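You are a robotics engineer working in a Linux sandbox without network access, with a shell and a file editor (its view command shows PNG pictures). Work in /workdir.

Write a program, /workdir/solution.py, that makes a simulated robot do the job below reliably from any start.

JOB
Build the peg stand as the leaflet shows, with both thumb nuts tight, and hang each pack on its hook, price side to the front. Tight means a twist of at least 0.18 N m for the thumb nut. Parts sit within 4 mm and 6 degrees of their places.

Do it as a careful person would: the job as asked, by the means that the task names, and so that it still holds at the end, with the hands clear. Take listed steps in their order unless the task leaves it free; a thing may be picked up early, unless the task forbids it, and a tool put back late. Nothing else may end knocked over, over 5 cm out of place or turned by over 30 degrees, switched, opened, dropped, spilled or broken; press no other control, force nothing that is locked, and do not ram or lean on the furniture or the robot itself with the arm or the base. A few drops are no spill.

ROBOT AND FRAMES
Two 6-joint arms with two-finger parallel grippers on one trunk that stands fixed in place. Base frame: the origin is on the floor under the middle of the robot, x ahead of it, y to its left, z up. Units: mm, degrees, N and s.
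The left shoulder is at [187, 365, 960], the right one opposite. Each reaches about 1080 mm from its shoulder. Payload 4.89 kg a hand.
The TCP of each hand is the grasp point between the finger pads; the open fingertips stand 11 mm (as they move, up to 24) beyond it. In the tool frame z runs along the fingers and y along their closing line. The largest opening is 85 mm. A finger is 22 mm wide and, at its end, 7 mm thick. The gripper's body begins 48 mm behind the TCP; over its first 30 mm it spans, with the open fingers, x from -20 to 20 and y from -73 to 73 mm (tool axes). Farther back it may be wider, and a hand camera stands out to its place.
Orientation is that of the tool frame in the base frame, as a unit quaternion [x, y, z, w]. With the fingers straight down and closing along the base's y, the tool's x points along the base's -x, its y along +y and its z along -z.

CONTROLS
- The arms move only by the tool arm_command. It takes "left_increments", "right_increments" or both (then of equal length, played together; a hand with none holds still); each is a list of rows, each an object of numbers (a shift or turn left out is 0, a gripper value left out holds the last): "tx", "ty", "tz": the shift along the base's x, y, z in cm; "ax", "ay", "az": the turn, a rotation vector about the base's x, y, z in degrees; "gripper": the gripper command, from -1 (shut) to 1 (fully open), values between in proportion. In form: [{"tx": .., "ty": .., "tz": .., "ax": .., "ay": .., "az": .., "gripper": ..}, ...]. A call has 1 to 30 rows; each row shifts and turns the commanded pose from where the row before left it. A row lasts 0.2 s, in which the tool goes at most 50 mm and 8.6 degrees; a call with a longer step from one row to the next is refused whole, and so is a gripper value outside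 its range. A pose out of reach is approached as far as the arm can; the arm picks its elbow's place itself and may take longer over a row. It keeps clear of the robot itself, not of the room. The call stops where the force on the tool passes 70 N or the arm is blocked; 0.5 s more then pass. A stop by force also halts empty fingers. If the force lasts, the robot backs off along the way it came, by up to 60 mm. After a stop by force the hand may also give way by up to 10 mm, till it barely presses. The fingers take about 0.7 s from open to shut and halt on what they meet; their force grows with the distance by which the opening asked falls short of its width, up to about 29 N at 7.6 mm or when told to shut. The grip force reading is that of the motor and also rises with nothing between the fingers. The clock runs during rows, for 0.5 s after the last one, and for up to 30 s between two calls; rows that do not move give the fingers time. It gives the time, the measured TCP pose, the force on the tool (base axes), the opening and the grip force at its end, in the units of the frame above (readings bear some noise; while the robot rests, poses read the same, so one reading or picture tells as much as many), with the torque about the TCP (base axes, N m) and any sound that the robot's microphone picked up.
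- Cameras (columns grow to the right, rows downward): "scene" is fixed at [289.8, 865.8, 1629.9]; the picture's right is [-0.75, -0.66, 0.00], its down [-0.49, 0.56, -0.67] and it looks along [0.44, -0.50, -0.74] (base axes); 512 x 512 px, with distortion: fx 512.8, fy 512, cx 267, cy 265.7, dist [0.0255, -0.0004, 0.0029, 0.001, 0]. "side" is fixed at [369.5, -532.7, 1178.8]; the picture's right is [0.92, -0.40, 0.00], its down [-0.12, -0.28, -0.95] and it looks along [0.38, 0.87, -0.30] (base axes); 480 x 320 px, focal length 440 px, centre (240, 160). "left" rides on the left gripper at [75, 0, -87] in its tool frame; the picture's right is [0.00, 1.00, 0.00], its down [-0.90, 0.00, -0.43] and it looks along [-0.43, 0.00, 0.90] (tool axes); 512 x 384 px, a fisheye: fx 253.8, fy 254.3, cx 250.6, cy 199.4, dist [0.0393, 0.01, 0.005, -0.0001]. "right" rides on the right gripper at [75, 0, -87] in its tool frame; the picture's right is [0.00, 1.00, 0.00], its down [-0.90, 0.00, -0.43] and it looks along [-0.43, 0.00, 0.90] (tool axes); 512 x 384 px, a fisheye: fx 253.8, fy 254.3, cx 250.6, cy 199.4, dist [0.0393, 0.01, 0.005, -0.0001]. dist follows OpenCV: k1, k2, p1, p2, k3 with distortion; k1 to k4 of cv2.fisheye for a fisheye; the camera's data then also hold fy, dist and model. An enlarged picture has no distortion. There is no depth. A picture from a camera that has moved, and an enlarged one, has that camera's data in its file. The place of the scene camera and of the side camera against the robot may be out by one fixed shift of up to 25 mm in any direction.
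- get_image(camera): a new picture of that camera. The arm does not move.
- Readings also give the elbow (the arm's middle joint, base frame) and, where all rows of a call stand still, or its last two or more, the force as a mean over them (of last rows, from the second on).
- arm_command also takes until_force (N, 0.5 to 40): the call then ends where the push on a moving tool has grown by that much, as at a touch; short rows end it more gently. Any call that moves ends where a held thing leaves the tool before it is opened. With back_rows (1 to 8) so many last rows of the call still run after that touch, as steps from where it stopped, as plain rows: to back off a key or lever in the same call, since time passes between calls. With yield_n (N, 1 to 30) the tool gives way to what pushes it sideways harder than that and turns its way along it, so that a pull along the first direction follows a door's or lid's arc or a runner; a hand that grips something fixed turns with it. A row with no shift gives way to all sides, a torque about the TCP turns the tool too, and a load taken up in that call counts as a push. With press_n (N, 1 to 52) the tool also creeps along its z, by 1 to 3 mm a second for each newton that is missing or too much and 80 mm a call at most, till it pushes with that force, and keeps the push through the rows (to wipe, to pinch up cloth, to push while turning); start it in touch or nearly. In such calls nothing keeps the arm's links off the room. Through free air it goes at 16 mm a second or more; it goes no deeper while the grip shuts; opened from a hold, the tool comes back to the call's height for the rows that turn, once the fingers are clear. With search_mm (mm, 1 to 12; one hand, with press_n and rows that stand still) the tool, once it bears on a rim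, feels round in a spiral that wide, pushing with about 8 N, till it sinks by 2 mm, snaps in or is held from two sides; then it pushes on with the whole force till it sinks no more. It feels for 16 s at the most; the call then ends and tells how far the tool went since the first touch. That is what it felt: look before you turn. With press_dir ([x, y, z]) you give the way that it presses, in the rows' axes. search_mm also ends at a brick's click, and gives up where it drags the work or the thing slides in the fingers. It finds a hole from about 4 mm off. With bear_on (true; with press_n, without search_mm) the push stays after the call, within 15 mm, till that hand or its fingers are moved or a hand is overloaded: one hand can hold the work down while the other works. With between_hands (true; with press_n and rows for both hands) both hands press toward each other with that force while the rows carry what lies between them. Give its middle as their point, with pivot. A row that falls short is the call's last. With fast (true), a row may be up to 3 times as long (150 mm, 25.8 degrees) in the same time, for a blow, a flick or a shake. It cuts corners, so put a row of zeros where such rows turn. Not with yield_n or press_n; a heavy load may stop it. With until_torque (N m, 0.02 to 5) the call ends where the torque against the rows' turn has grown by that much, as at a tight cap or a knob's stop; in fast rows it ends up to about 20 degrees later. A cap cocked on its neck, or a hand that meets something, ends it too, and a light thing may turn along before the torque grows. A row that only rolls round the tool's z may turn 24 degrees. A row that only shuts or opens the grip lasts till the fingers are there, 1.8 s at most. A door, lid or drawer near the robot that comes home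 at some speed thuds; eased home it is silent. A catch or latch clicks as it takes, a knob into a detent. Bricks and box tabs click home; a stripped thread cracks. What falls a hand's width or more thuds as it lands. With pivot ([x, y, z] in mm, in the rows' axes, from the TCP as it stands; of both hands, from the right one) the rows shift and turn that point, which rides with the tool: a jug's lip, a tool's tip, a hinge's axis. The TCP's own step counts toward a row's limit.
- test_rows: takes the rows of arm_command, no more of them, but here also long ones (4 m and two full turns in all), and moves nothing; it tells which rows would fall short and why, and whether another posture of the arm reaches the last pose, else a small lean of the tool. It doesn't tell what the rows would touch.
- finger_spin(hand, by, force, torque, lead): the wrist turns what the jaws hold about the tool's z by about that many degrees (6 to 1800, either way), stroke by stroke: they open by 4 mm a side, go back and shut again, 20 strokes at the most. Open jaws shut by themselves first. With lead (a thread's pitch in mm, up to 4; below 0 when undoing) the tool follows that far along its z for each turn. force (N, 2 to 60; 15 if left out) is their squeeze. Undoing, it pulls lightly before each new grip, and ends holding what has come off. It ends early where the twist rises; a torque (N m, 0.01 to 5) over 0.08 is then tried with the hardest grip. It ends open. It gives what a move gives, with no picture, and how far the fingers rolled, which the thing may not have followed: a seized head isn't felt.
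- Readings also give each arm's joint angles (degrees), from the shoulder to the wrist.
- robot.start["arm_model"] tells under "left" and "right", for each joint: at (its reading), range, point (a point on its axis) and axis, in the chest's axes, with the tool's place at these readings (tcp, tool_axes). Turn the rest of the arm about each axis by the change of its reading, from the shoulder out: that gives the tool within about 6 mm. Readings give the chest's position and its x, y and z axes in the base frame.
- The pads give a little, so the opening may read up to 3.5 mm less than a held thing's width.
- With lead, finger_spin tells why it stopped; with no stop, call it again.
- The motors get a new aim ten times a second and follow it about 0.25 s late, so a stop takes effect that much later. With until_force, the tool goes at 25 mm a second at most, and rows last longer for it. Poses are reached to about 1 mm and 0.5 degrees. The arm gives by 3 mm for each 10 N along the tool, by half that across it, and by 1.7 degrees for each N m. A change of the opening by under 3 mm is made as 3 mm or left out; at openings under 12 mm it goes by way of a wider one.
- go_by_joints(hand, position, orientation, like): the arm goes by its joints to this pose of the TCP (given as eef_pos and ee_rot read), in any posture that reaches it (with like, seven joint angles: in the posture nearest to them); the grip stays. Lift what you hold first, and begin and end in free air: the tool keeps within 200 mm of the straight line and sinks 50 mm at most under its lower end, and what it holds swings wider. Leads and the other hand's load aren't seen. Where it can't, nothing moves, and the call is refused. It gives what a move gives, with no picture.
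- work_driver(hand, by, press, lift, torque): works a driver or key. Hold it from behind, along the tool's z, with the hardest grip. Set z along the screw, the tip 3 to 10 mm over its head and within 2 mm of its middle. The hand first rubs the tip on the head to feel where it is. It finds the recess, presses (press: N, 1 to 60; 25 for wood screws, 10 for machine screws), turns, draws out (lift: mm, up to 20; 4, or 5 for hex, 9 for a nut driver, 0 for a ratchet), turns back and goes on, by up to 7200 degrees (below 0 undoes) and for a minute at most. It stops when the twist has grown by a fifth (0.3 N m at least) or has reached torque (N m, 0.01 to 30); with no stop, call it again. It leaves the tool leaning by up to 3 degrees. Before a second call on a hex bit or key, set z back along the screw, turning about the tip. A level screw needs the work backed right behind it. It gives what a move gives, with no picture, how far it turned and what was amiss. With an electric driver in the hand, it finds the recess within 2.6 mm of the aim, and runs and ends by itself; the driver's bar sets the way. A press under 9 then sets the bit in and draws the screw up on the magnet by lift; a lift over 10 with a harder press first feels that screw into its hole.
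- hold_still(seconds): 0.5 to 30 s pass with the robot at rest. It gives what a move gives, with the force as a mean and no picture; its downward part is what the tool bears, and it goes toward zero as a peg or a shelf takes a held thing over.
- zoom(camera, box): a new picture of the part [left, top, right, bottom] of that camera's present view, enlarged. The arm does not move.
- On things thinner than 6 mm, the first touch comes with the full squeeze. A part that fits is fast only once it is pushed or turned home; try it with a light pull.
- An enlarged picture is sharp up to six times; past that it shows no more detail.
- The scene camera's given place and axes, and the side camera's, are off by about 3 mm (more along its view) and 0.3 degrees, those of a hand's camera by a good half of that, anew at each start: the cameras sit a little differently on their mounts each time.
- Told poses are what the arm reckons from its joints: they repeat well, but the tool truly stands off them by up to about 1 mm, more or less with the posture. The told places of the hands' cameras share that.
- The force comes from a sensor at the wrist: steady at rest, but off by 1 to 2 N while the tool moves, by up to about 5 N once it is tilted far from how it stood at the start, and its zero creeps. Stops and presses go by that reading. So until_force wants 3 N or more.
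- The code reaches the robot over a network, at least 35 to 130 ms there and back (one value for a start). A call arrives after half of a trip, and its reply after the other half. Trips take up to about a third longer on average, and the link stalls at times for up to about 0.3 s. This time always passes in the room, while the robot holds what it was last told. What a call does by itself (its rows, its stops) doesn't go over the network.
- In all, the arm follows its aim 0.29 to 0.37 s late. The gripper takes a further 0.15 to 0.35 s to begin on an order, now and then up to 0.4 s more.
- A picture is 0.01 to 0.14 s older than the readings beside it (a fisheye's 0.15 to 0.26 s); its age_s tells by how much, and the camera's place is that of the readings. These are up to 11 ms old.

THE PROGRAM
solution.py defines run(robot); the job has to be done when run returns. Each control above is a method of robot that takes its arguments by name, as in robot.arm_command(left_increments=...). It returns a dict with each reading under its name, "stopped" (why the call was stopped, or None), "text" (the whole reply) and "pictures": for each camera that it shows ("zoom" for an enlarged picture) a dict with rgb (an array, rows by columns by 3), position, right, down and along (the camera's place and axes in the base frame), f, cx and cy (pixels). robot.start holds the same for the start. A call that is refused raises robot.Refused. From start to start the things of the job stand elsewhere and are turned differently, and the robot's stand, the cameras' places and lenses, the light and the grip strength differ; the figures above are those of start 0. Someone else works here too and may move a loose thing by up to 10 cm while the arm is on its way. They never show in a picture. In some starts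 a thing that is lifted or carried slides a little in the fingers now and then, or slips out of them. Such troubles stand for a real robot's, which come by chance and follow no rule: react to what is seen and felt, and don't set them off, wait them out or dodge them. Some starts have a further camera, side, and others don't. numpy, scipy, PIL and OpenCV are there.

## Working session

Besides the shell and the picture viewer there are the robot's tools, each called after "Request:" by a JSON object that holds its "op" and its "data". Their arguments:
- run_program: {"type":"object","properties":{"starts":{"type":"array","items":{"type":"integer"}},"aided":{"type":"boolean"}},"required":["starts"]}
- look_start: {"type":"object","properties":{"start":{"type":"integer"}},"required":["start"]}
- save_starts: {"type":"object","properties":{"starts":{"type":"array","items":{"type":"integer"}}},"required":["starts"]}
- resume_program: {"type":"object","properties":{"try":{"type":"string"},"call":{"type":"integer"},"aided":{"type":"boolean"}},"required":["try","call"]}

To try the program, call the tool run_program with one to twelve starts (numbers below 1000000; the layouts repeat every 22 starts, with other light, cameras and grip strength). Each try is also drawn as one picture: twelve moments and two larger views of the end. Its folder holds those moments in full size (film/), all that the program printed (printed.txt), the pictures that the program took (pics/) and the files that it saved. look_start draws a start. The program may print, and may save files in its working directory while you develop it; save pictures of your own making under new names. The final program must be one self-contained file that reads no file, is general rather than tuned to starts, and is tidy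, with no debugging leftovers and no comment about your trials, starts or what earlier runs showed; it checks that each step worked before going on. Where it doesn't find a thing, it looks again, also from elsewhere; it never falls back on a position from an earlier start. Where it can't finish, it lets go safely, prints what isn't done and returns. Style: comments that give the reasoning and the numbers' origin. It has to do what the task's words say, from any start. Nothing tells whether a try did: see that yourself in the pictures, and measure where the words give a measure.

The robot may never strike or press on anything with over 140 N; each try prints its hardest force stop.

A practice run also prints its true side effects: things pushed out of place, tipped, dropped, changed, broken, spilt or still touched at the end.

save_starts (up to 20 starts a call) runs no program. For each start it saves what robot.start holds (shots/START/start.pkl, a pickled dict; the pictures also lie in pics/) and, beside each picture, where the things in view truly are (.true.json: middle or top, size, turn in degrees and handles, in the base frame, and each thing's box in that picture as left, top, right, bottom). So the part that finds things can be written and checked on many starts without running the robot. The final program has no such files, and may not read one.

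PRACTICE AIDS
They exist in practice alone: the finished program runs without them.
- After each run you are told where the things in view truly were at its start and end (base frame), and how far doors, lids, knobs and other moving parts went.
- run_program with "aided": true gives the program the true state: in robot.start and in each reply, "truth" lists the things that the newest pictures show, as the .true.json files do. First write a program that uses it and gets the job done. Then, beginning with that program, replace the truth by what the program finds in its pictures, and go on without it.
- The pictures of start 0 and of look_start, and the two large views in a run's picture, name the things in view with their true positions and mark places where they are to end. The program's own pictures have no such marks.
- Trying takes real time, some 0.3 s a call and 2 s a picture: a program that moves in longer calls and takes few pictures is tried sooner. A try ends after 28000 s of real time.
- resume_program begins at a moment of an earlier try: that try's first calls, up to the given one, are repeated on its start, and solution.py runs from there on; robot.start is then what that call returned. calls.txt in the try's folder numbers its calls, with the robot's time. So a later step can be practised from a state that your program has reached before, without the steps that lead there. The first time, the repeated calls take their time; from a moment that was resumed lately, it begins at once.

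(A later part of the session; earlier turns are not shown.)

Request:
{"op": "run_program", "data": {"starts": [0,1,3,4,5,6], "aided": true}}

```text
start 0: the program ran to its end; ended at 994 s after 466 calls; force stops 0; side effects: none; picture: runs/018_start0/film.png
truly, at the start (base frame, mm): stand post middle [710.0, 700.0, 854.0], turned -90.0 degrees; stand post middle [710.0, 610.0, 854.0], turned -90.0 degrees; notched rail middle [704.0, 438.0, 761.0], turned 93.0 degrees; display hook middle [861.0, 745.0, 781.0], turned -90.0 degrees; tea infuser pack middle [855.0, 68.0, 805.0], turned -90.0 degrees; display hook middle [861.0, 670.0, 781.0], turned -90.0 degrees; bottle stopper pack middle [855.0, -19.0, 805.0], turned -90.0 degrees; display hook middle [861.0, 595.0, 781.0], turned -90.0 degrees; oil pourer pack middle [855.0, 155.0, 805.0], turned -90.0 degrees; thumb nut middle [715.0, 130.0, 758.0], turned -90.0 degrees; thumb nut middle [715.0, 45.0, 758.0], turned -90.0 degrees; tea towel middle [773.0, -147.0, 780.0], its own corners [[745.0, -114.0, 745.0], [868.0, -192.0, 745.0], [837.0, -108.0, 745.0], [672.0, -121.0, 745.0]], 17% lying open; blue towel tub middle [790.0, -165.0, 767.0], turned -90.0 degrees
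truly, at the end (base frame, mm): stand post middle [860.0, 240.0, 860.0], turned -92.0 degrees; stand post middle [860.0, 500.0, 860.0], turned -92.0 degrees; notched rail middle [860.0, 370.0, 942.0], turned -90.0 degrees; display hook middle [826.0, 295.0, 943.0], turned -90.0 degrees; tea infuser pack middle [826.0, 445.0, 886.0], turned -90.0 degrees; display hook middle [826.0, 369.0, 943.0], turned -90.0 degrees; bottle stopper pack middle [826.0, 369.0, 886.0], turned -90.0 degrees; display hook middle [827.0, 445.0, 943.0], turned -90.0 degrees; oil pourer pack middle [826.0, 295.0, 886.0], turned -90.0 degrees; thumb nut middle [860.0, 500.0, 964.0], turned -119.0 degrees; thumb nut middle [860.0, 240.0, 964.0], turned -121.0 degrees
not done: []

start 1: the program ran to its end; ended at 1080 s after 521 calls; force stops 0; side effects: none; picture: runs/018_start1/film.png
truly, at the start (base frame, mm): stand post middle [710.0, 700.0, 854.0], turned -90.0 degrees; stand post middle [710.0, 610.0, 854.0], turned -90.0 degrees; notched rail middle [697.0, 372.0, 761.0], turned 81.0 degrees; display hook middle [861.0, 745.0, 781.0], turned -90.0 degrees; tea infuser pack middle [858.0, 68.0, 805.0], turned -90.0 degrees; display hook middle [861.0, 670.0, 781.0], turned -90.0 degrees; bottle stopper pack middle [899.0, -22.0, 760.0], turned -90.0 degrees; display hook middle [861.0, 595.0, 781.0], turned -90.0 degrees; oil pourer pack middle [897.0, 162.0, 763.0], turned 91.0 degrees; thumb nut middle [707.0, 150.0, 758.0], turned 17.0 degrees; thumb nut middle [715.0, 45.0, 758.0], turned -90.0 degrees; tea towel middle [773.0, -147.0, 780.0], its own corners [[745.0, -114.0, 745.0], [868.0, -192.0, 745.0], [837.0, -108.0, 745.0], [672.0, -121.0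, 745.0]], 17% lying open; blue towel tub middle [790.0, -165.0, 767.0], turned -90.0 degrees; brown work board middle [795.0, 370.0, 764.0], turned -90.0 degrees; stand foot middle [823.0, 370.0, 769.0], turned -90.0 degrees
truly, at the end (base frame, mm): stand post middle [860.0, 240.0, 860.0], turned -92.0 degrees; stand post middle [860.0, 500.0, 860.0], turned -92.0 degrees; notched rail middle [860.0, 370.0, 942.0], turned -90.0 degrees; display hook middle [826.0, 295.0, 943.0], turned -90.0 degrees; tea infuser pack middle [827.0, 445.0, 886.0], turned -90.0 degrees; display hook middle [826.0, 369.0, 943.0], turned -90.0 degrees; bottle stopper pack middle [826.0, 369.0, 886.0], turned -90.0 degrees; display hook middle [826.0, 445.0, 943.0], turned -90.0 degrees; oil pourer pack middle [898.0, 162.0, 763.0], turned 91.0 degrees; thumb nut middle [860.0, 500.0, 964.0], turned -9.0 degrees; thumb nut middle [859.0, 239.0, 964.0], turned -121.0 degrees
[431 854s] stopover [740.9 329.7 760.3]r[-0. 90.  0.] [-26.7   0.  -62.3]r[ 0. 80.  0.]
[476 948s] stopover [740.9 329.7 760.3]r[-127.3   -0.  -127.3] [ 26.7   0.  -62.3]r[ 115.7   -0.  -137.9]
blue pack: there is no clear way for the arm
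[477 960s] recover [814.1 191.3 917.4]r[ 24.2 138.4  -9. ] 52.00 False []
[484 972s] stopover [740.9 329.7 760.3]r[-127.3   -0.  -127.3] [ 26.7   0.  -62.3]r[ 115.7   -0.  -137.9]
blue pack: there is no clear way for the arm
[485 984s] recover [813.7 191.8 916.4]r[ 24.5 138.3  -8.7] 52.00 False []
[492 995s] stopover [740.9 329.7 760.3]r[-127.3   -0.  -127.3] [ 26.7   0.  -62.3]r[ 115.7   -0.  -137.9]
blue pack: there is no clear way for the arm
[493 1005s] recover [813.8 191.7 915.5]r[ 24.3 138.1  -9. ] 52.00 False []
[500 1016s] stopover [740.9 329.7 760.3]r[-127.3   -0.  -127.3] [ 26.7   0.  -62.3]r[ 115.7   -0.  -137.9]
blue pack: there is no clear way for the arm
[501 1027s] recover [814.4 192.1 916.6]r[ 24.5 138.2  -9.1] 52.00 False []
[508 1039s] stopover [740.9 329.7 760.3]r[-127.3   -0.  -127.3] [ 26.7   0.  -62.3]r[ 115.7   -0.  -137.9]
blue pack: there is no clear way for the arm
[509 1049s] recover [814.6 191.2 916.1]r[ 24.  138.1  -8.5] 52.00 False []
[516 1061s] stopover [740.9 329.7 760.3]r[-127.3   -0.  -127.3] [ 26.7   0.  -62.3]r[ 115.7   -0.  -137.9]
blue pack: there is no clear way for the arm
[517 1072s] recover [813.8 191.8 916.1]r[ 24.5 138.3  -8.8] 52.00 False []
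not done: ['blue pack']

start 3: the program ran to its end; ended at 440 s after 169 calls; force stops 0; side effects: none; picture: runs/018_start3/film.png
truly, at the start (base frame, mm): stand post middle [710.0, 700.0, 854.0], turned -90.0 degrees; stand post middle [710.0, 610.0, 854.0], turned -90.0 degrees; notched rail middle [671.0, 371.0, 761.0], turned -116.0 degrees; display hook middle [861.0, 745.0, 781.0], turned -90.0 degrees; tea infuser pack middle [855.0, 68.0, 805.0], turned -90.0 degrees; display hook middle [861.0, 670.0, 781.0], turned -90.0 degrees; bottle stopper pack middle [855.0, -19.0, 805.0], turned -90.0 degrees; display hook middle [861.0, 595.0, 781.0], turned -90.0 degrees; oil pourer pack middle [855.0, 155.0, 805.0], turned -90.0 degrees; thumb nut middle [715.0, 130.0, 758.0], turned -90.0 degrees; thumb nut middle [715.0, 45.0, 758.0], turned -90.0 degrees; tea towel middle [773.0, -147.0, 780.0], its own corners [[745.0, -114.0, 745.0], [868.0, -192.0, 745.0], [837.0, -108.0, 745.0], [672.0, -121.0, 745.0]], 17% lying open; brown work board middle [795.0, 370.0, 764.0], turned -90.0 degrees; stand foot middle [823.0, 370.0, 769.0], turned -90.0 degrees; blue towel tub middle [790.0, -165.0, 767.0], turned -90.0 degrees
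truly, at the end (base frame, mm): stand post middle [746.0, 443.0, 757.0], turned -2.0 degrees; stand post middle [860.0, 500.0, 860.0], turned -90.0 degrees; notched rail middle [669.0, 372.0, 761.0], turned -114.0 degrees; display hook middle [861.0, 745.0, 781.0], turned -90.0 degrees; tea infuser pack middle [855.0, 68.0, 805.0], turned -90.0 degrees; display hook middle [861.0, 670.0, 781.0], turned -90.0 degrees; bottle stopper pack middle [855.0, -19.0, 805.0], turned -90.0 degrees; display hook middle [861.0, 595.0, 781.0], turned -90.0 degrees; oil pourer pack middle [855.0, 155.0, 805.0], turned -90.0 degrees; thumb nut middle [715.0, 130.0, 758.0], turned -90.0 degrees; thumb nut middle [715.0, 45.0, 758.0], turned -90.0 degrees
[84 169s] STOP stopped in row 7 (left hand): the held thing left the tool; the commanded pose is now the measured one
right post: a move stopped in row 7 (left hand): the held thing left the tool; the commanded pose is now the measured one
[85 170s] recover [798.7 426.5 986. ]r[  0.2 180.   -0.4] 0.00 True [('and post', [746.0, 443.0, 757.0], -2.0, 90), ('and post', [860.0, 500.0, 860.0], -90.0, 0)]
right post: no post is to be seen
[101 222s] recover [ 774.4  110.1 1109. ]r[-54.1 171.4   0. ] 39.90 False []
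right post: no post is to be seen
[117 275s] recover [ 774.7  109.6 1109. ]r[ 54.3 171.3   0. ] 39.90 False []
right post: no post is to be seen
[133 327s] recover [ 774.8  109.3 1108.9]r[  0. 180.   0.] 39.90 False []
right post: no post is to be seen
[149 379s] recover [ 773.9  109.7 1108.8]r[  53.8 -171.8    0.2] 39.90 False []
right post: no post is to be seen
[165 432s] recover [ 774.4  109.4 1108.6]r[ 54.1 171.5   0.5] 39.90 False []
not done: ['right post', 'rail', 'left thumb nut', 'right thumb nut', 'left hook', 'middle hook', 'right hook', 'orange pack', 'green pack', 'blue pack']

start 4: the program ran to its end; ended at 987 s after 492 calls; force stops 0; side effects: none; picture: runs/018_start4/film.png
truly, at the start (base frame, mm): stand post middle [710.0, 700.0, 854.0], turned -90.0 degrees; stand post middle [710.0, 610.0, 854.0], turned -90.0 degrees; notched rail middle [685.0, 370.0, 761.0], turned -90.0 degrees; display hook middle [861.0, 745.0, 781.0], turned -90.0 degrees; tea infuser pack middle [855.0, 68.0, 805.0], turned -90.0 degrees; display hook middle [861.0, 670.0, 781.0], turned -90.0 degrees; bottle stopper pack middle [855.0, -19.0, 805.0], turned -90.0 degrees; display hook middle [861.0, 595.0, 781.0], turned -90.0 degrees; oil pourer pack middle [855.0, 155.0, 805.0], turned -90.0 degrees; thumb nut middle [715.0, 130.0, 758.0], turned -90.0 degrees; thumb nut middle [715.0, 45.0, 758.0], turned -90.0 degrees; tea towel middle [773.0, -147.0, 780.0], its own corners [[745.0, -114.0, 745.0], [868.0, -192.0, 745.0], [837.0, -108.0, 745.0], [672.0, -121.0, 745.0]], 17% lying open; blue towel tub middle [790.0, -165.0, 767.0], turned -90.0 degrees
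truly, at the end (base frame, mm): stand post middle [860.0, 240.0, 860.0], turned -92.0 degrees; stand post middle [860.0, 500.0, 860.0], turned -91.0 degrees; notched rail middle [860.0, 370.0, 942.0], turned 90.0 degrees; display hook middle [826.0, 295.0, 943.0], turned -90.0 degrees; tea infuser pack middle [827.0, 445.0, 886.0], turned -91.0 degrees; display hook middle [826.0, 369.0, 943.0], turned -90.0 degrees; bottle stopper pack middle [826.0, 369.0, 886.0], turned -90.0 degrees; display hook middle [826.0, 446.0, 943.0], turned -90.0 degrees; oil pourer pack middle [827.0, 295.0, 886.0], turned -90.0 degrees; thumb nut middle [860.0, 500.0, 964.0], turned -121.0 degrees; thumb nut middle [860.0, 240.0, 964.0], turned -122.0 degrees
not done: []

start 5: the program ran to its end; ended at 1010 s after 498 calls; force stops 0; side effects: none; picture: runs/018_start5/film.png
truly, at the start (base frame, mm): stand post middle [710.0, 700.0, 854.0], turned -90.0 degrees; stand post middle [710.0, 610.0, 854.0], turned -90.0 degrees; notched rail middle [685.0, 370.0, 761.0], turned -90.0 degrees; display hook middle [861.0, 745.0, 781.0], turned -90.0 degrees; tea infuser pack middle [855.0, 68.0, 805.0], turned -90.0 degrees; display hook middle [861.0, 670.0, 781.0], turned -90.0 degrees; bottle stopper pack middle [855.0, -19.0, 805.0], turned -90.0 degrees; display hook middle [861.0, 595.0, 781.0], turned -90.0 degrees; oil pourer pack middle [855.0, 155.0, 805.0], turned -90.0 degrees; thumb nut middle [715.0, 130.0, 758.0], turned -90.0 degrees; thumb nut middle [724.0, 32.0, 758.0], turned 164.0 degrees; tea towel middle [773.0, -147.0, 780.0], its own corners [[745.0, -114.0, 745.0], [868.0, -192.0, 745.0], [837.0, -108.0, 745.0], [672.0,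 -121.0, 745.0]], 17% lying open; blue towel tub middle [790.0, -165.0, 767.0], turned -90.0 degrees
truly, at the end (base frame, mm): stand post middle [860.0, 240.0, 860.0], turned -92.0 degrees; stand post middle [860.0, 500.0, 860.0], turned -92.0 degrees; notched rail middle [860.0, 370.0, 942.0], turned -90.0 degrees; display hook middle [826.0, 295.0, 943.0], turned -90.0 degrees; tea infuser pack middle [825.0, 445.0, 886.0], turned -90.0 degrees; display hook middle [826.0, 370.0, 943.0], turned -90.0 degrees; bottle stopper pack middle [825.0, 370.0, 886.0], turned -90.0 degrees; display hook middle [826.0, 445.0, 943.0], turned -90.0 degrees; oil pourer pack middle [826.0, 295.0, 886.0], turned -90.0 degrees; thumb nut middle [860.0, 500.0, 964.0], turned -120.0 degrees; thumb nut middle [860.0, 240.0, 964.0], turned 133.0 degrees
right hook: the hand cannot take the hook as it lies
[361 736s] recover [843.7 754.  910.7]r[ 53.4 146.6 -12. ] 16.80 False []
right hook: the hand cannot take the hook as it lies
[369 750s] recover [842.6 759.4 903.3]r[ 52.9 146.9 -11.8] 16.80 False []
right hook: the hand cannot take the hook as it lies
[377 765s] recover [843.2 760.2 903.1]r[ 53.6 146.7 -11.7] 16.80 False []
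not done: []

start 6: the program ran to its end; ended at 1233 s after 563 calls; force stops 0; side effects: none; picture: runs/018_start6/film.png
truly, at the start (base frame, mm): stand post middle [710.0, 700.0, 854.0], turned -90.0 degrees; stand post middle [710.0, 610.0, 854.0], turned -90.0 degrees; notched rail middle [665.0, 365.0, 761.0], turned -97.0 degrees; display hook middle [861.0, 745.0, 781.0], turned -90.0 degrees; tea infuser pack middle [935.0, 71.0, 760.0], turned -91.0 degrees; display hook middle [861.0, 670.0, 781.0], turned -90.0 degrees; bottle stopper pack middle [852.0, -19.0, 805.0], turned -90.0 degrees; display hook middle [861.0, 595.0, 781.0], turned -90.0 degrees; oil pourer pack middle [858.0, 155.0, 805.0], turned -90.0 degrees; thumb nut middle [699.0, 124.0, 758.0], turned 48.0 degrees; thumb nut middle [707.0, 31.0, 758.0], turned 174.0 degrees; tea towel middle [773.0, -147.0, 780.0], its own corners [[745.0, -114.0, 745.0], [868.0, -192.0, 745.0], [837.0, -108.0, 745.0], [672.0, -121.0, 745.0]], 17% lying open; brown work board middle [795.0, 370.0, 764.0], turned -90.0 degrees; stand foot middle [823.0, 370.0, 769.0], turned -90.0 degrees; blue towel tub middle [790.0, -165.0, 767.0], turned -90.0 degrees
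truly, at the end (base frame, mm): stand post middle [860.0, 240.0, 860.0], turned -92.0 degrees; stand post middle [860.0, 500.0, 860.0], turned -92.0 degrees; notched rail middle [860.0, 370.0, 942.0], turned -90.0 degrees; display hook middle [826.0, 295.0, 943.0], turned -90.0 degrees; tea infuser pack middle [827.0, 444.0, 886.0], turned -90.0 degrees; display hook middle [826.0, 370.0, 943.0], turned -90.0 degrees; bottle stopper pack middle [826.0, 370.0, 886.0], turned 90.0 degrees; display hook middle [826.0, 444.0, 943.0], turned -90.0 degrees; oil pourer pack middle [826.0, 295.0, 886.0], turned -90.0 degrees; thumb nut middle [860.0, 500.0, 964.0], turned 18.0 degrees; thumb nut middle [860.0, 240.0, 964.0], turned 151.0 degrees
middle hook: the hook is no longer where it was
[328 664s] recover [830.5 161.7 895.7]r[ 26.9 153.   -5.9] 16.80 False []
middle hook: the hook is no longer where it was
[348 718s] recover [829.7 114.1 884.6]r[ 24.3 138.   -8.7] 16.80 False []
right hook: the hook is no longer where it was
[395 837s] recover [1032.3  594.4  895.8]r[ 27.  152.9  -6. ] 16.80 False []
right hook: the hook is no longer where it was
[415 897s] recover [1068.1  508.2  935.6]r[ 24.5 138.   -8.5] 16.80 False []
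[461 1016s] stopover [740.8 329.5 759.7]r[ 0. 90.  0.] [-27.5   0.  -67.1]r[ 0. 70.  0.]
not done: []
```

```bash
cd /workdir && wc -l src/*.py dev/*.py && ls runs | tail -20 && cat dev/build.sh dev/res.sh
```

```text
   258 src/10_geometry.py
   105 src/20_parts.py
   249 src/30_vision.py
   288 src/40_arm.py
   204 src/50_finding.py
   109 src/60_stand.py
   504 src/70_job.py
    14 dev/exp.py
    23 dev/kin_test.py
    81 dev/lib0.py
    66 dev/log.py
    16 dev/meas.py
    13 dev/ov.py
     6 dev/quiet.py
    12 dev/t1.py
    12 dev/t10.py
    19 dev/t2.py
     7 dev/t3.py
     8 dev/t4.py
    15 dev/t5.py
    11 dev/t6.py
    17 dev/t7.py
     6 dev/t8.py
    21 dev/t9.py
    69 dev/tools.py
  2133 total
011_start1
011_start10
011_start2
011_start3
011_start5
011_start6
011_start7
011_start9
012_start2
013_start2
014_start2
015_start2
016_start2
017_start2
018_start0
018_start1
018_start3
018_start4
018_start5
018_start6
#!/bin/bash
# build.sh final | dev [extra files]   (lines ending in #dev are dropped from the final build)
cd /workdir
if [ "$1" = final ]; then cat src/*.py | grep -v '#dev$' > solution.py; else shift; cat src/*.py dev/log.py "$@" > solution.py; fi
python3 -m py_compile solution.py && rm -rf __pycache__
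#!/bin/bash
# res.sh RUNDIR CALL < body : dev build whose run() restores the checkpoint and runs the (indented) body with `job`
cd /workdir
{ echo "def run(robot):"; echo "    job = restore(robot, '$(base64 -w0 runs/$1/state$(printf %04d $2).pkl)', $2)"; cat; } > /tmp/res.py
dev/build.sh dev /tmp/res.py
```

```bash
cd /workdir && cat src/00*.py src/10_geometry.py src/20_parts.py
```

```text
import functools
import itertools

import cv2
import numpy as np
from scipy.spatial.transform import Rotation


# ----------------------------------------------------------------------------------------------
# Geometry. Lengths are in mm, angles in degrees, and a pose is a 4 x 4 matrix.
# ----------------------------------------------------------------------------------------------

X, Y, Z = np.eye(3)


def unit(v):
    v = np.asarray(v, float)
    return v / np.linalg.norm(v)


def shift(*v):
    pose = np.eye(4)
    pose[:3, 3] = np.ravel(v)
    return pose


def turn(axis, degrees=1.0):
    """The rotation by the rotation vector axis * degrees."""
    pose = np.eye(4)
    pose[:3, :3] = cv2.Rodrigues(np.radians(np.asarray(axis, float) * degrees))[0]
    return pose


def frame(origin, z, y):
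    """The pose at origin whose z is as given and whose y is as near to the given one as may be."""
    z = unit(z)
    y = unit(y - np.dot(y, z) * z)
    pose = shift(origin)
    pose[:3, :3] = np.column_stack([np.cross(y, z), y, z])
    return pose


def inverse(pose):
    back = np.eye(4)
    back[:3, :3] = pose[:3, :3].T
    back[:3, 3] = -pose[:3, :3].T @ pose[:3, 3]
    return back


def apply(pose, points):
    return np.asarray(points, float) @ pose[:3, :3].T + pose[:3, 3]


def place(pose):
    return pose[:3, 3].copy()


def axis_of(pose, index):
    return pose[:3, index].copy()


def rotation_between(start, end):
    """The rotation vector, in base axes and degrees, that turns start's axes into end's."""
    return Rotation.from_matrix(end[:3, :3] @ start[:3, :3].T).as_rotvec(degrees=True)


def angle_between(a, b):
    return np.degrees(np.arccos(np.clip(np.dot(unit(a), unit(b)), -1, 1)))


def distance(a, b):
    return np.linalg.norm(place(a) - place(b))


def step_between(start, end):
    """The shift and the rotation vector from start to end, in start's axes."""
    return np.r_[place(inverse(start) @ end), rotation_between(np.eye(4), inverse(start) @ end)]


def heading(vector):
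    return np.degrees(np.arctan2(vector[1], vector[0]))


def grid(*axes):
    return np.array(list(itertools.product(*axes)), float)


class Solid:
    """A box, or a cylinder along its own z, given by its pose and half sizes."""

    def __init__(self, pose, half, round_=False):
        self.pose, self.back = pose, inverse(pose)
        self.half, self.round = np.asarray(half, float), round_

    def depth(self, points):
        """How far the points lie outside (negative: inside)."""
        local = apply(self.back, points)
        if self.round:
            out = np.stack([np.hypot(local[..., 0], local[..., 1]) - self.half[0],
                            np.abs(local[..., 2]) - self.half[2]], axis=-1)
        else:
            out = np.abs(local) - self.half
        return np.linalg.norm(np.maximum(out, 0), axis=-1) + np.minimum(out.max(axis=-1), 0)

    def hides(self, points, eye, grow):
        """Which lines from the points to the eye pass through the solid, grown by some mm."""
        start = apply(self.back, points)
        way = apply(self.back, eye) - start
        way[np.abs(way) < 1e-9] = 1e-9
        half = self.half + grow
        ends = (-half - start) / way, (half - start) / way
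        enter, leave = np.minimum(*ends).max(axis=1), np.maximum(*ends).min(axis=1)
        if self.round:
            a = (way[:, :2] ** 2).sum(axis=1)
            b = (way[:, :2] * start[:, :2]).sum(axis=1)
            square = b * b - a * ((start[:, :2] ** 2).sum(axis=1) - half[0] ** 2)
            root = np.sqrt(np.maximum(square, 0))
            enter, leave = np.maximum(enter, (-b - root) / a), np.minimum(leave, (-b + root) / a)
        return (enter < leave) & (leave > 0) & (leave < 1)

    def skin(self, spacing):
        """Points spread over the surface, for clearance checks."""
        points = grid(*(np.linspace(-h, h, int(np.ceil(2 * h / spacing)) + 1) for h in self.half))
        points = points[(np.abs(points) >= self.half - 1e-6).any(axis=1)]
        if self.round:
            radius = np.maximum(np.hypot(points[:, 0], points[:, 1]), self.half[0])
            points[:, :2] *= (self.half[0] / radius)[:, None]
        return apply(self.pose, points)


def box(x, y, z):
    """The box over these three ranges."""
    limits = np.sort([x, y, z], axis=1)
    return Solid(shift(limits.mean(axis=1)), np.ptp(limits, axis=1) / 2)


def rod(start, end, radius):
    start, end = np.asarray(start, float), np.asarray(end, float)
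    side = X if abs(unit(end - start)[0]) < 0.5 else Y
    return Solid(frame((start + end) / 2, end - start, side),
                 (radius, radius, np.linalg.norm(end - start) / 2), True)


def loop(corners):
    """The closed polygon through the corners, as a polyline."""
    return np.array(list(corners) + [corners[0]], float)


def circle(middle, normal, radius):
    pose = frame(middle, normal, X if abs(unit(normal)[0]) < 0.5 else Y)
    angles = np.linspace(0, 2 * np.pi, 49)
    return apply(pose, radius * np.column_stack([np.cos(angles), np.sin(angles), 0 * angles]))


def prism(profile, index, low, high):
    """The edges of a polygon drawn out from low to high along the axis with this index."""
    ends = [np.insert(np.array(profile, float), index, level, axis=1) for level in (low, high)]
    return [loop(end) for end in ends] + [np.array(pair) for pair in zip(*ends)]


def rectangle(a, b):
    return [(a[0], b[0]), (a[1], b[0]), (a[1], b[1]), (a[0], b[1])]


def points_along(line, spacing):
    """Evenly spread points on a polyline, each followed by the tangent there."""
    steps = line[1:] - line[:-1]
    lengths = np.linalg.norm(steps, axis=1)
    run = np.cumsum(lengths)
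    count = max(1, round(run[-1] / spacing))
    at = (np.arange(count) + 0.5) * run[-1] / count
    piece = np.searchsorted(run, at)
    tangents = steps[piece] / lengths[piece, None]
    return np.hstack([line[piece + 1] + tangents * (at - run[piece])[:, None], tangents])


class Shape:
    """A part: solids, which hide and block things, and the edges that a camera sees on it.

    The outlines of round solids depend on the viewpoint and are added for each view.
    """

    def __init__(self, solids, edges=(), spacing=6):
        self.solids, self.edges = list(solids), list(edges)
        self.skin = np.vstack([solid.skin(spacing) for solid in self.solids])
        self.middle = (self.skin.min(axis=0) + self.skin.max(axis=0)) / 2
        self.radius = np.linalg.norm(self.skin - self.middle, axis=1).max()
        self.centres = np.array([place(solid.pose) for solid in self.solids])
        self.radii = np.array([np.linalg.norm(solid.half) + 2 for solid in self.solids])

    @functools.lru_cache(maxsize=None)
    def fixed_points(self, spacing):
        return [points_along(line, spacing) for line in self.edges]

    def edge_points(self, eye, spacing):
        """Points along all edges with their tangents, for an eye given in the part's frame."""
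        pieces = list(self.fixed_points(1.25 ** round(np.log(spacing) / np.log(1.25))))
        for solid in self.solids:
            flat, (radius, _, half) = apply(solid.back, eye)[:2], solid.half
            if solid.round and np.linalg.norm(flat) > radius:
                swing = np.arccos(radius / np.linalg.norm(flat))
                for angle in np.arctan2(flat[1], flat[0]) + np.array([-swing, swing]):
                    x, y = radius * np.cos(angle), radius * np.sin(angle)
                    pieces.append(points_along(apply(solid.pose, [(x, y, -half), (x, y, half)]),
                                               spacing))
        return np.hsplit(np.vstack(pieces), 2)


class Adjustable:
    """Something whose pose the pictures may correct. slack tells how far it may be from the first
    guess, along and about the axes of the pivot, which is given in its own frame."""

    def __init__(self, pose, slack, pivot):
        self.pose, self.guess, self.slack, self.pivot = pose, pose, np.array(slack, float), pivot

    def stepped(self, step):
        return self.guess @ self.pivot @ shift(step[:3]) @ turn(step[3:]) @ inverse(self.pivot)

    @property
    def step(self):
        return step_between(self.guess @ self.pivot, self.pose @ self.pivot)


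class Body(Adjustable):
    """A shape at a pose. support is the share of its edges that the pictures confirmed."""

    def __init__(self, shape, pose, slack=(0,) * 6, pivot=None):
        super().__init__(pose, slack, shift(shape.middle) if pivot is None else pivot)
        self.shape, self.support = shape, 0.0

    @property
    def middle(self):
        return apply(self.pose, self.shape.middle)

    def at(self, *point):
        return apply(self.pose, point)

    def loosened(self, *slack):
        return Body(self.shape, self.pose, slack)

    def hides(self, points, eye, grow):
        back = inverse(self.pose)
        points, eye = apply(back, points), apply(back, eye)
        rays = (points - eye) / np.linalg.norm(points - eye, axis=1, keepdims=True)
        centres = self.shape.centres - eye
        ahead = (rays @ centres.T).max(axis=0, initial=0)
        hidden = np.zeros(len(points), bool)
        for index in np.flatnonzero((centres ** 2).sum(axis=1) - ahead ** 2 < self.shape.radii ** 2):
            hidden |= self.shape.solids[index].hides(points, eye, grow)
        return hidden

    def gap(self, points, limit):
        """The least distance from the points to the body, or limit if that is smaller."""
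        points = points[np.linalg.norm(points - self.middle, axis=1) < self.shape.radius + limit]
        if not len(points):
            return limit
        local = apply(inverse(self.pose), points)
        return min(limit, *(solid.depth(local).min() for solid in self.shape.solids))


# ----------------------------------------------------------------------------------------------
# The parts, measured in enlarged pictures and with the gripper. In each part's frame, as it sits
# in the finished stand, x points to the back, y to the left and z up.
# ----------------------------------------------------------------------------------------------

SPAN = 130.0                # from the stand's middle to each post
PLATE_TOP, SOCKET_TOP = 6.0, 41.0
SHOULDER, STUD_TOP = 175.0, 211.0
RAIL_TOP, NOTCH_FLOOR = 25.0, 21.0
NOTCHES = (75.0, 0.0, -75.0)    # from left to right
NUT_RADIUS, NUT_TOP = 15.15, 18.0
TAB_X, TAB_TOP = -4.5, 10.7     # the hook's front plate stands up over its saddle like a tab
PRONG_Z = -18.4
PRONG_BEND, PRONG_TIP = np.array([-61.7, 0, PRONG_Z]), np.array([-72.4, 0, PRONG_Z + 6.1])
CARD_TOP, CARD_BOTTOM, CARD_SIDE, HOLE_RADIUS = 12.0, -100.0, 28.0, 5.5
BLISTER = ((-11.0, 11.0), (-20.0, 20.0), (-81.0, -35.0))


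def foot_shape():
    """Origin: on the work board, midway between the sockets."""
    solids = [box((-100, 25), (-150, 150), (0, PLATE_TOP))]
    edges = prism(rectangle((-100, 25), (-150, 150)), 2, 0, PLATE_TOP)
    for y in (SPAN, -SPAN):
        solids.append(box((-12.2, 12.2), (y - 12.2, y + 12.2), (PLATE_TOP, SOCKET_TOP)))
        edges += prism(rectangle((-12.2, 12.2), (y - 12.2, y + 12.2)), 2, PLATE_TOP, SOCKET_TOP)
        edges += prism(rectangle((-8.4, 8.4), (y - 8.4, y + 8.4)), 2, SOCKET_TOP, 0)[:1]
    return Shape(solids, edges, 12)


def post_shape():
    """Origin: the middle of the lower end."""
    solids = [box((-8, 8), (-8, 8), (0, SHOULDER)), rod(Z * SHOULDER, Z * (STUD_TOP - 1.3), 4)]
    edges = prism(rectangle((-8, 8), (-8, 8)), 2, 0, SHOULDER)
    edges += [circle(Z * (STUD_TOP - 1.3), Z, 4), circle(Z * STUD_TOP, Z, 2.7)]
    return Shape(solids, edges)


def rail_shape():
    """Origin: the middle of the underside."""
    steps = [-121.0] + [y + side for y in NOTCHES[::-1] for side in (-11.2, 11.2)] + [121.0]
    solids, profile = [box((-3, 3), (-121, 121), (0, NOTCH_FLOOR))], [(-121, 0)]
    for start, end in zip(steps[::2], steps[1::2]):
        solids.append(box((-3, 3), (start, end), (NOTCH_FLOOR - 1, RAIL_TOP)))
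        profile += [(start, NOTCH_FLOOR), (start, RAIL_TOP), (end, RAIL_TOP), (end, NOTCH_FLOOR)]
    edges = prism(profile + [(121, 0)], 0, -3, 3)
    for y in (SPAN, -SPAN):
        solids.append(rod((0, y, 0), (0, y, RAIL_TOP), 9.5))
        edges += [circle((0, y, z), Z, radius) for z in (0, RAIL_TOP) for radius in (4.5, 9.5)]
    return Shape(solids, edges)


def nut_shape():
    """Origin: the middle of the open underside. A knurled disc with a bevelled top, on a collar."""
    solids = [rod(Z * 4.6, Z * 16, NUT_RADIUS), rod(Z * 0, Z * 4.6, 8)]
    edges = [circle(Z * z, Z, NUT_RADIUS) for z in (4.6, 16)]
    return Shape(solids, edges + [circle(Z * NUT_TOP, Z, NUT_RADIUS - 3)])


def hook_shape():
    """Origin: under the middle of the saddle, where it bears on the notch's floor."""
    front, back, low, saddle, lip = (TAB_X - 1, TAB_X + 1), (3.5, 5.5), -26.3, 2.0, -20.0
    solids = [box(front, (-10, 10), (low, TAB_TOP)), box((TAB_X, back[1]), (-10, 10), (0, saddle)),
              box(back, (-10, 10), (lip, saddle)),
              rod((front[0] - 2, 0, PRONG_Z), PRONG_BEND, 2), rod(PRONG_BEND, PRONG_TIP, 2)]
    profile = [(front[0], low), (front[0], TAB_TOP), (front[1], TAB_TOP), (front[1], saddle),
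               (back[1], saddle), (back[1], lip), (back[0], lip), (back[0], 0), (front[1], 0),
               (front[1], low)]
    edges = prism(profile, 1, -10, 10) + [circle(PRONG_TIP, PRONG_TIP - PRONG_BEND, 2)]
    return Shape(solids, edges, 4)


def pack_shape():
    """Origin: the middle of the hole. The blister is clear, so only the card's edges count."""
    card = ((-CARD_SIDE, CARD_SIDE), (CARD_BOTTOM, CARD_TOP))
    edges = prism(rectangle(*card), 0, -1, 1) + [circle(X * x, X, HOLE_RADIUS) for x in (-1, 1)]
    return Shape([box((-1, 1), *card), box(*BLISTER)], edges)


FOOT, POST, RAIL, NUT = foot_shape(), post_shape(), rail_shape(), nut_shape()
HOOK, PACK = hook_shape(), pack_shape()


def fingertip(opening):
    """How far the fingertips stand beyond the TCP: they swing on 57.5 mm links, from 11 mm when
    open to a good 24 mm when shut."""
    return np.sqrt(57.5 ** 2 - (opening / 2 - 5.5) ** 2) - 33.0


def hand_shape(opening):
    """The gripper with its camera and the last wrist joint, in the tool's frame."""
    gap, tip = opening / 2, fingertip(opening)
    solids = [box((-20, 20), (-40, 40), (-80, -60)), rod(Z * -80, Z * -290, 42),
              box((-62, -37), (-16, 16), (-118, -78)), box((64, 102), (-16, 16), (-122, -88))]
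    for side in (1, -1):
        def across(low, high):
            return side * (gap + low), side * (gap + high)
        solids += [box((-11, 11), across(0, 7.5), (tip - 37.5, tip)),
                   box((-8, 8), across(7.5, 14), (tip - 40, tip - 12)),
                   box((-14, 14), across(2, 20), (tip - 57, tip - 37.5)),
                   box((-14, 14), across(18, 31), (tip - 57, tip - 44)),
                   box((-20, 20), (side * min(gap + 2, 10), side * (gap + 14)), (-80, tip - 50)),
                   box((-14, 14), (side * (gap + 14), side * max(62, gap + 31)), (-92, tip - 57))]
    return Shape(solids, spacing=9)cat: 'src/00*.py': No such file or directory
```

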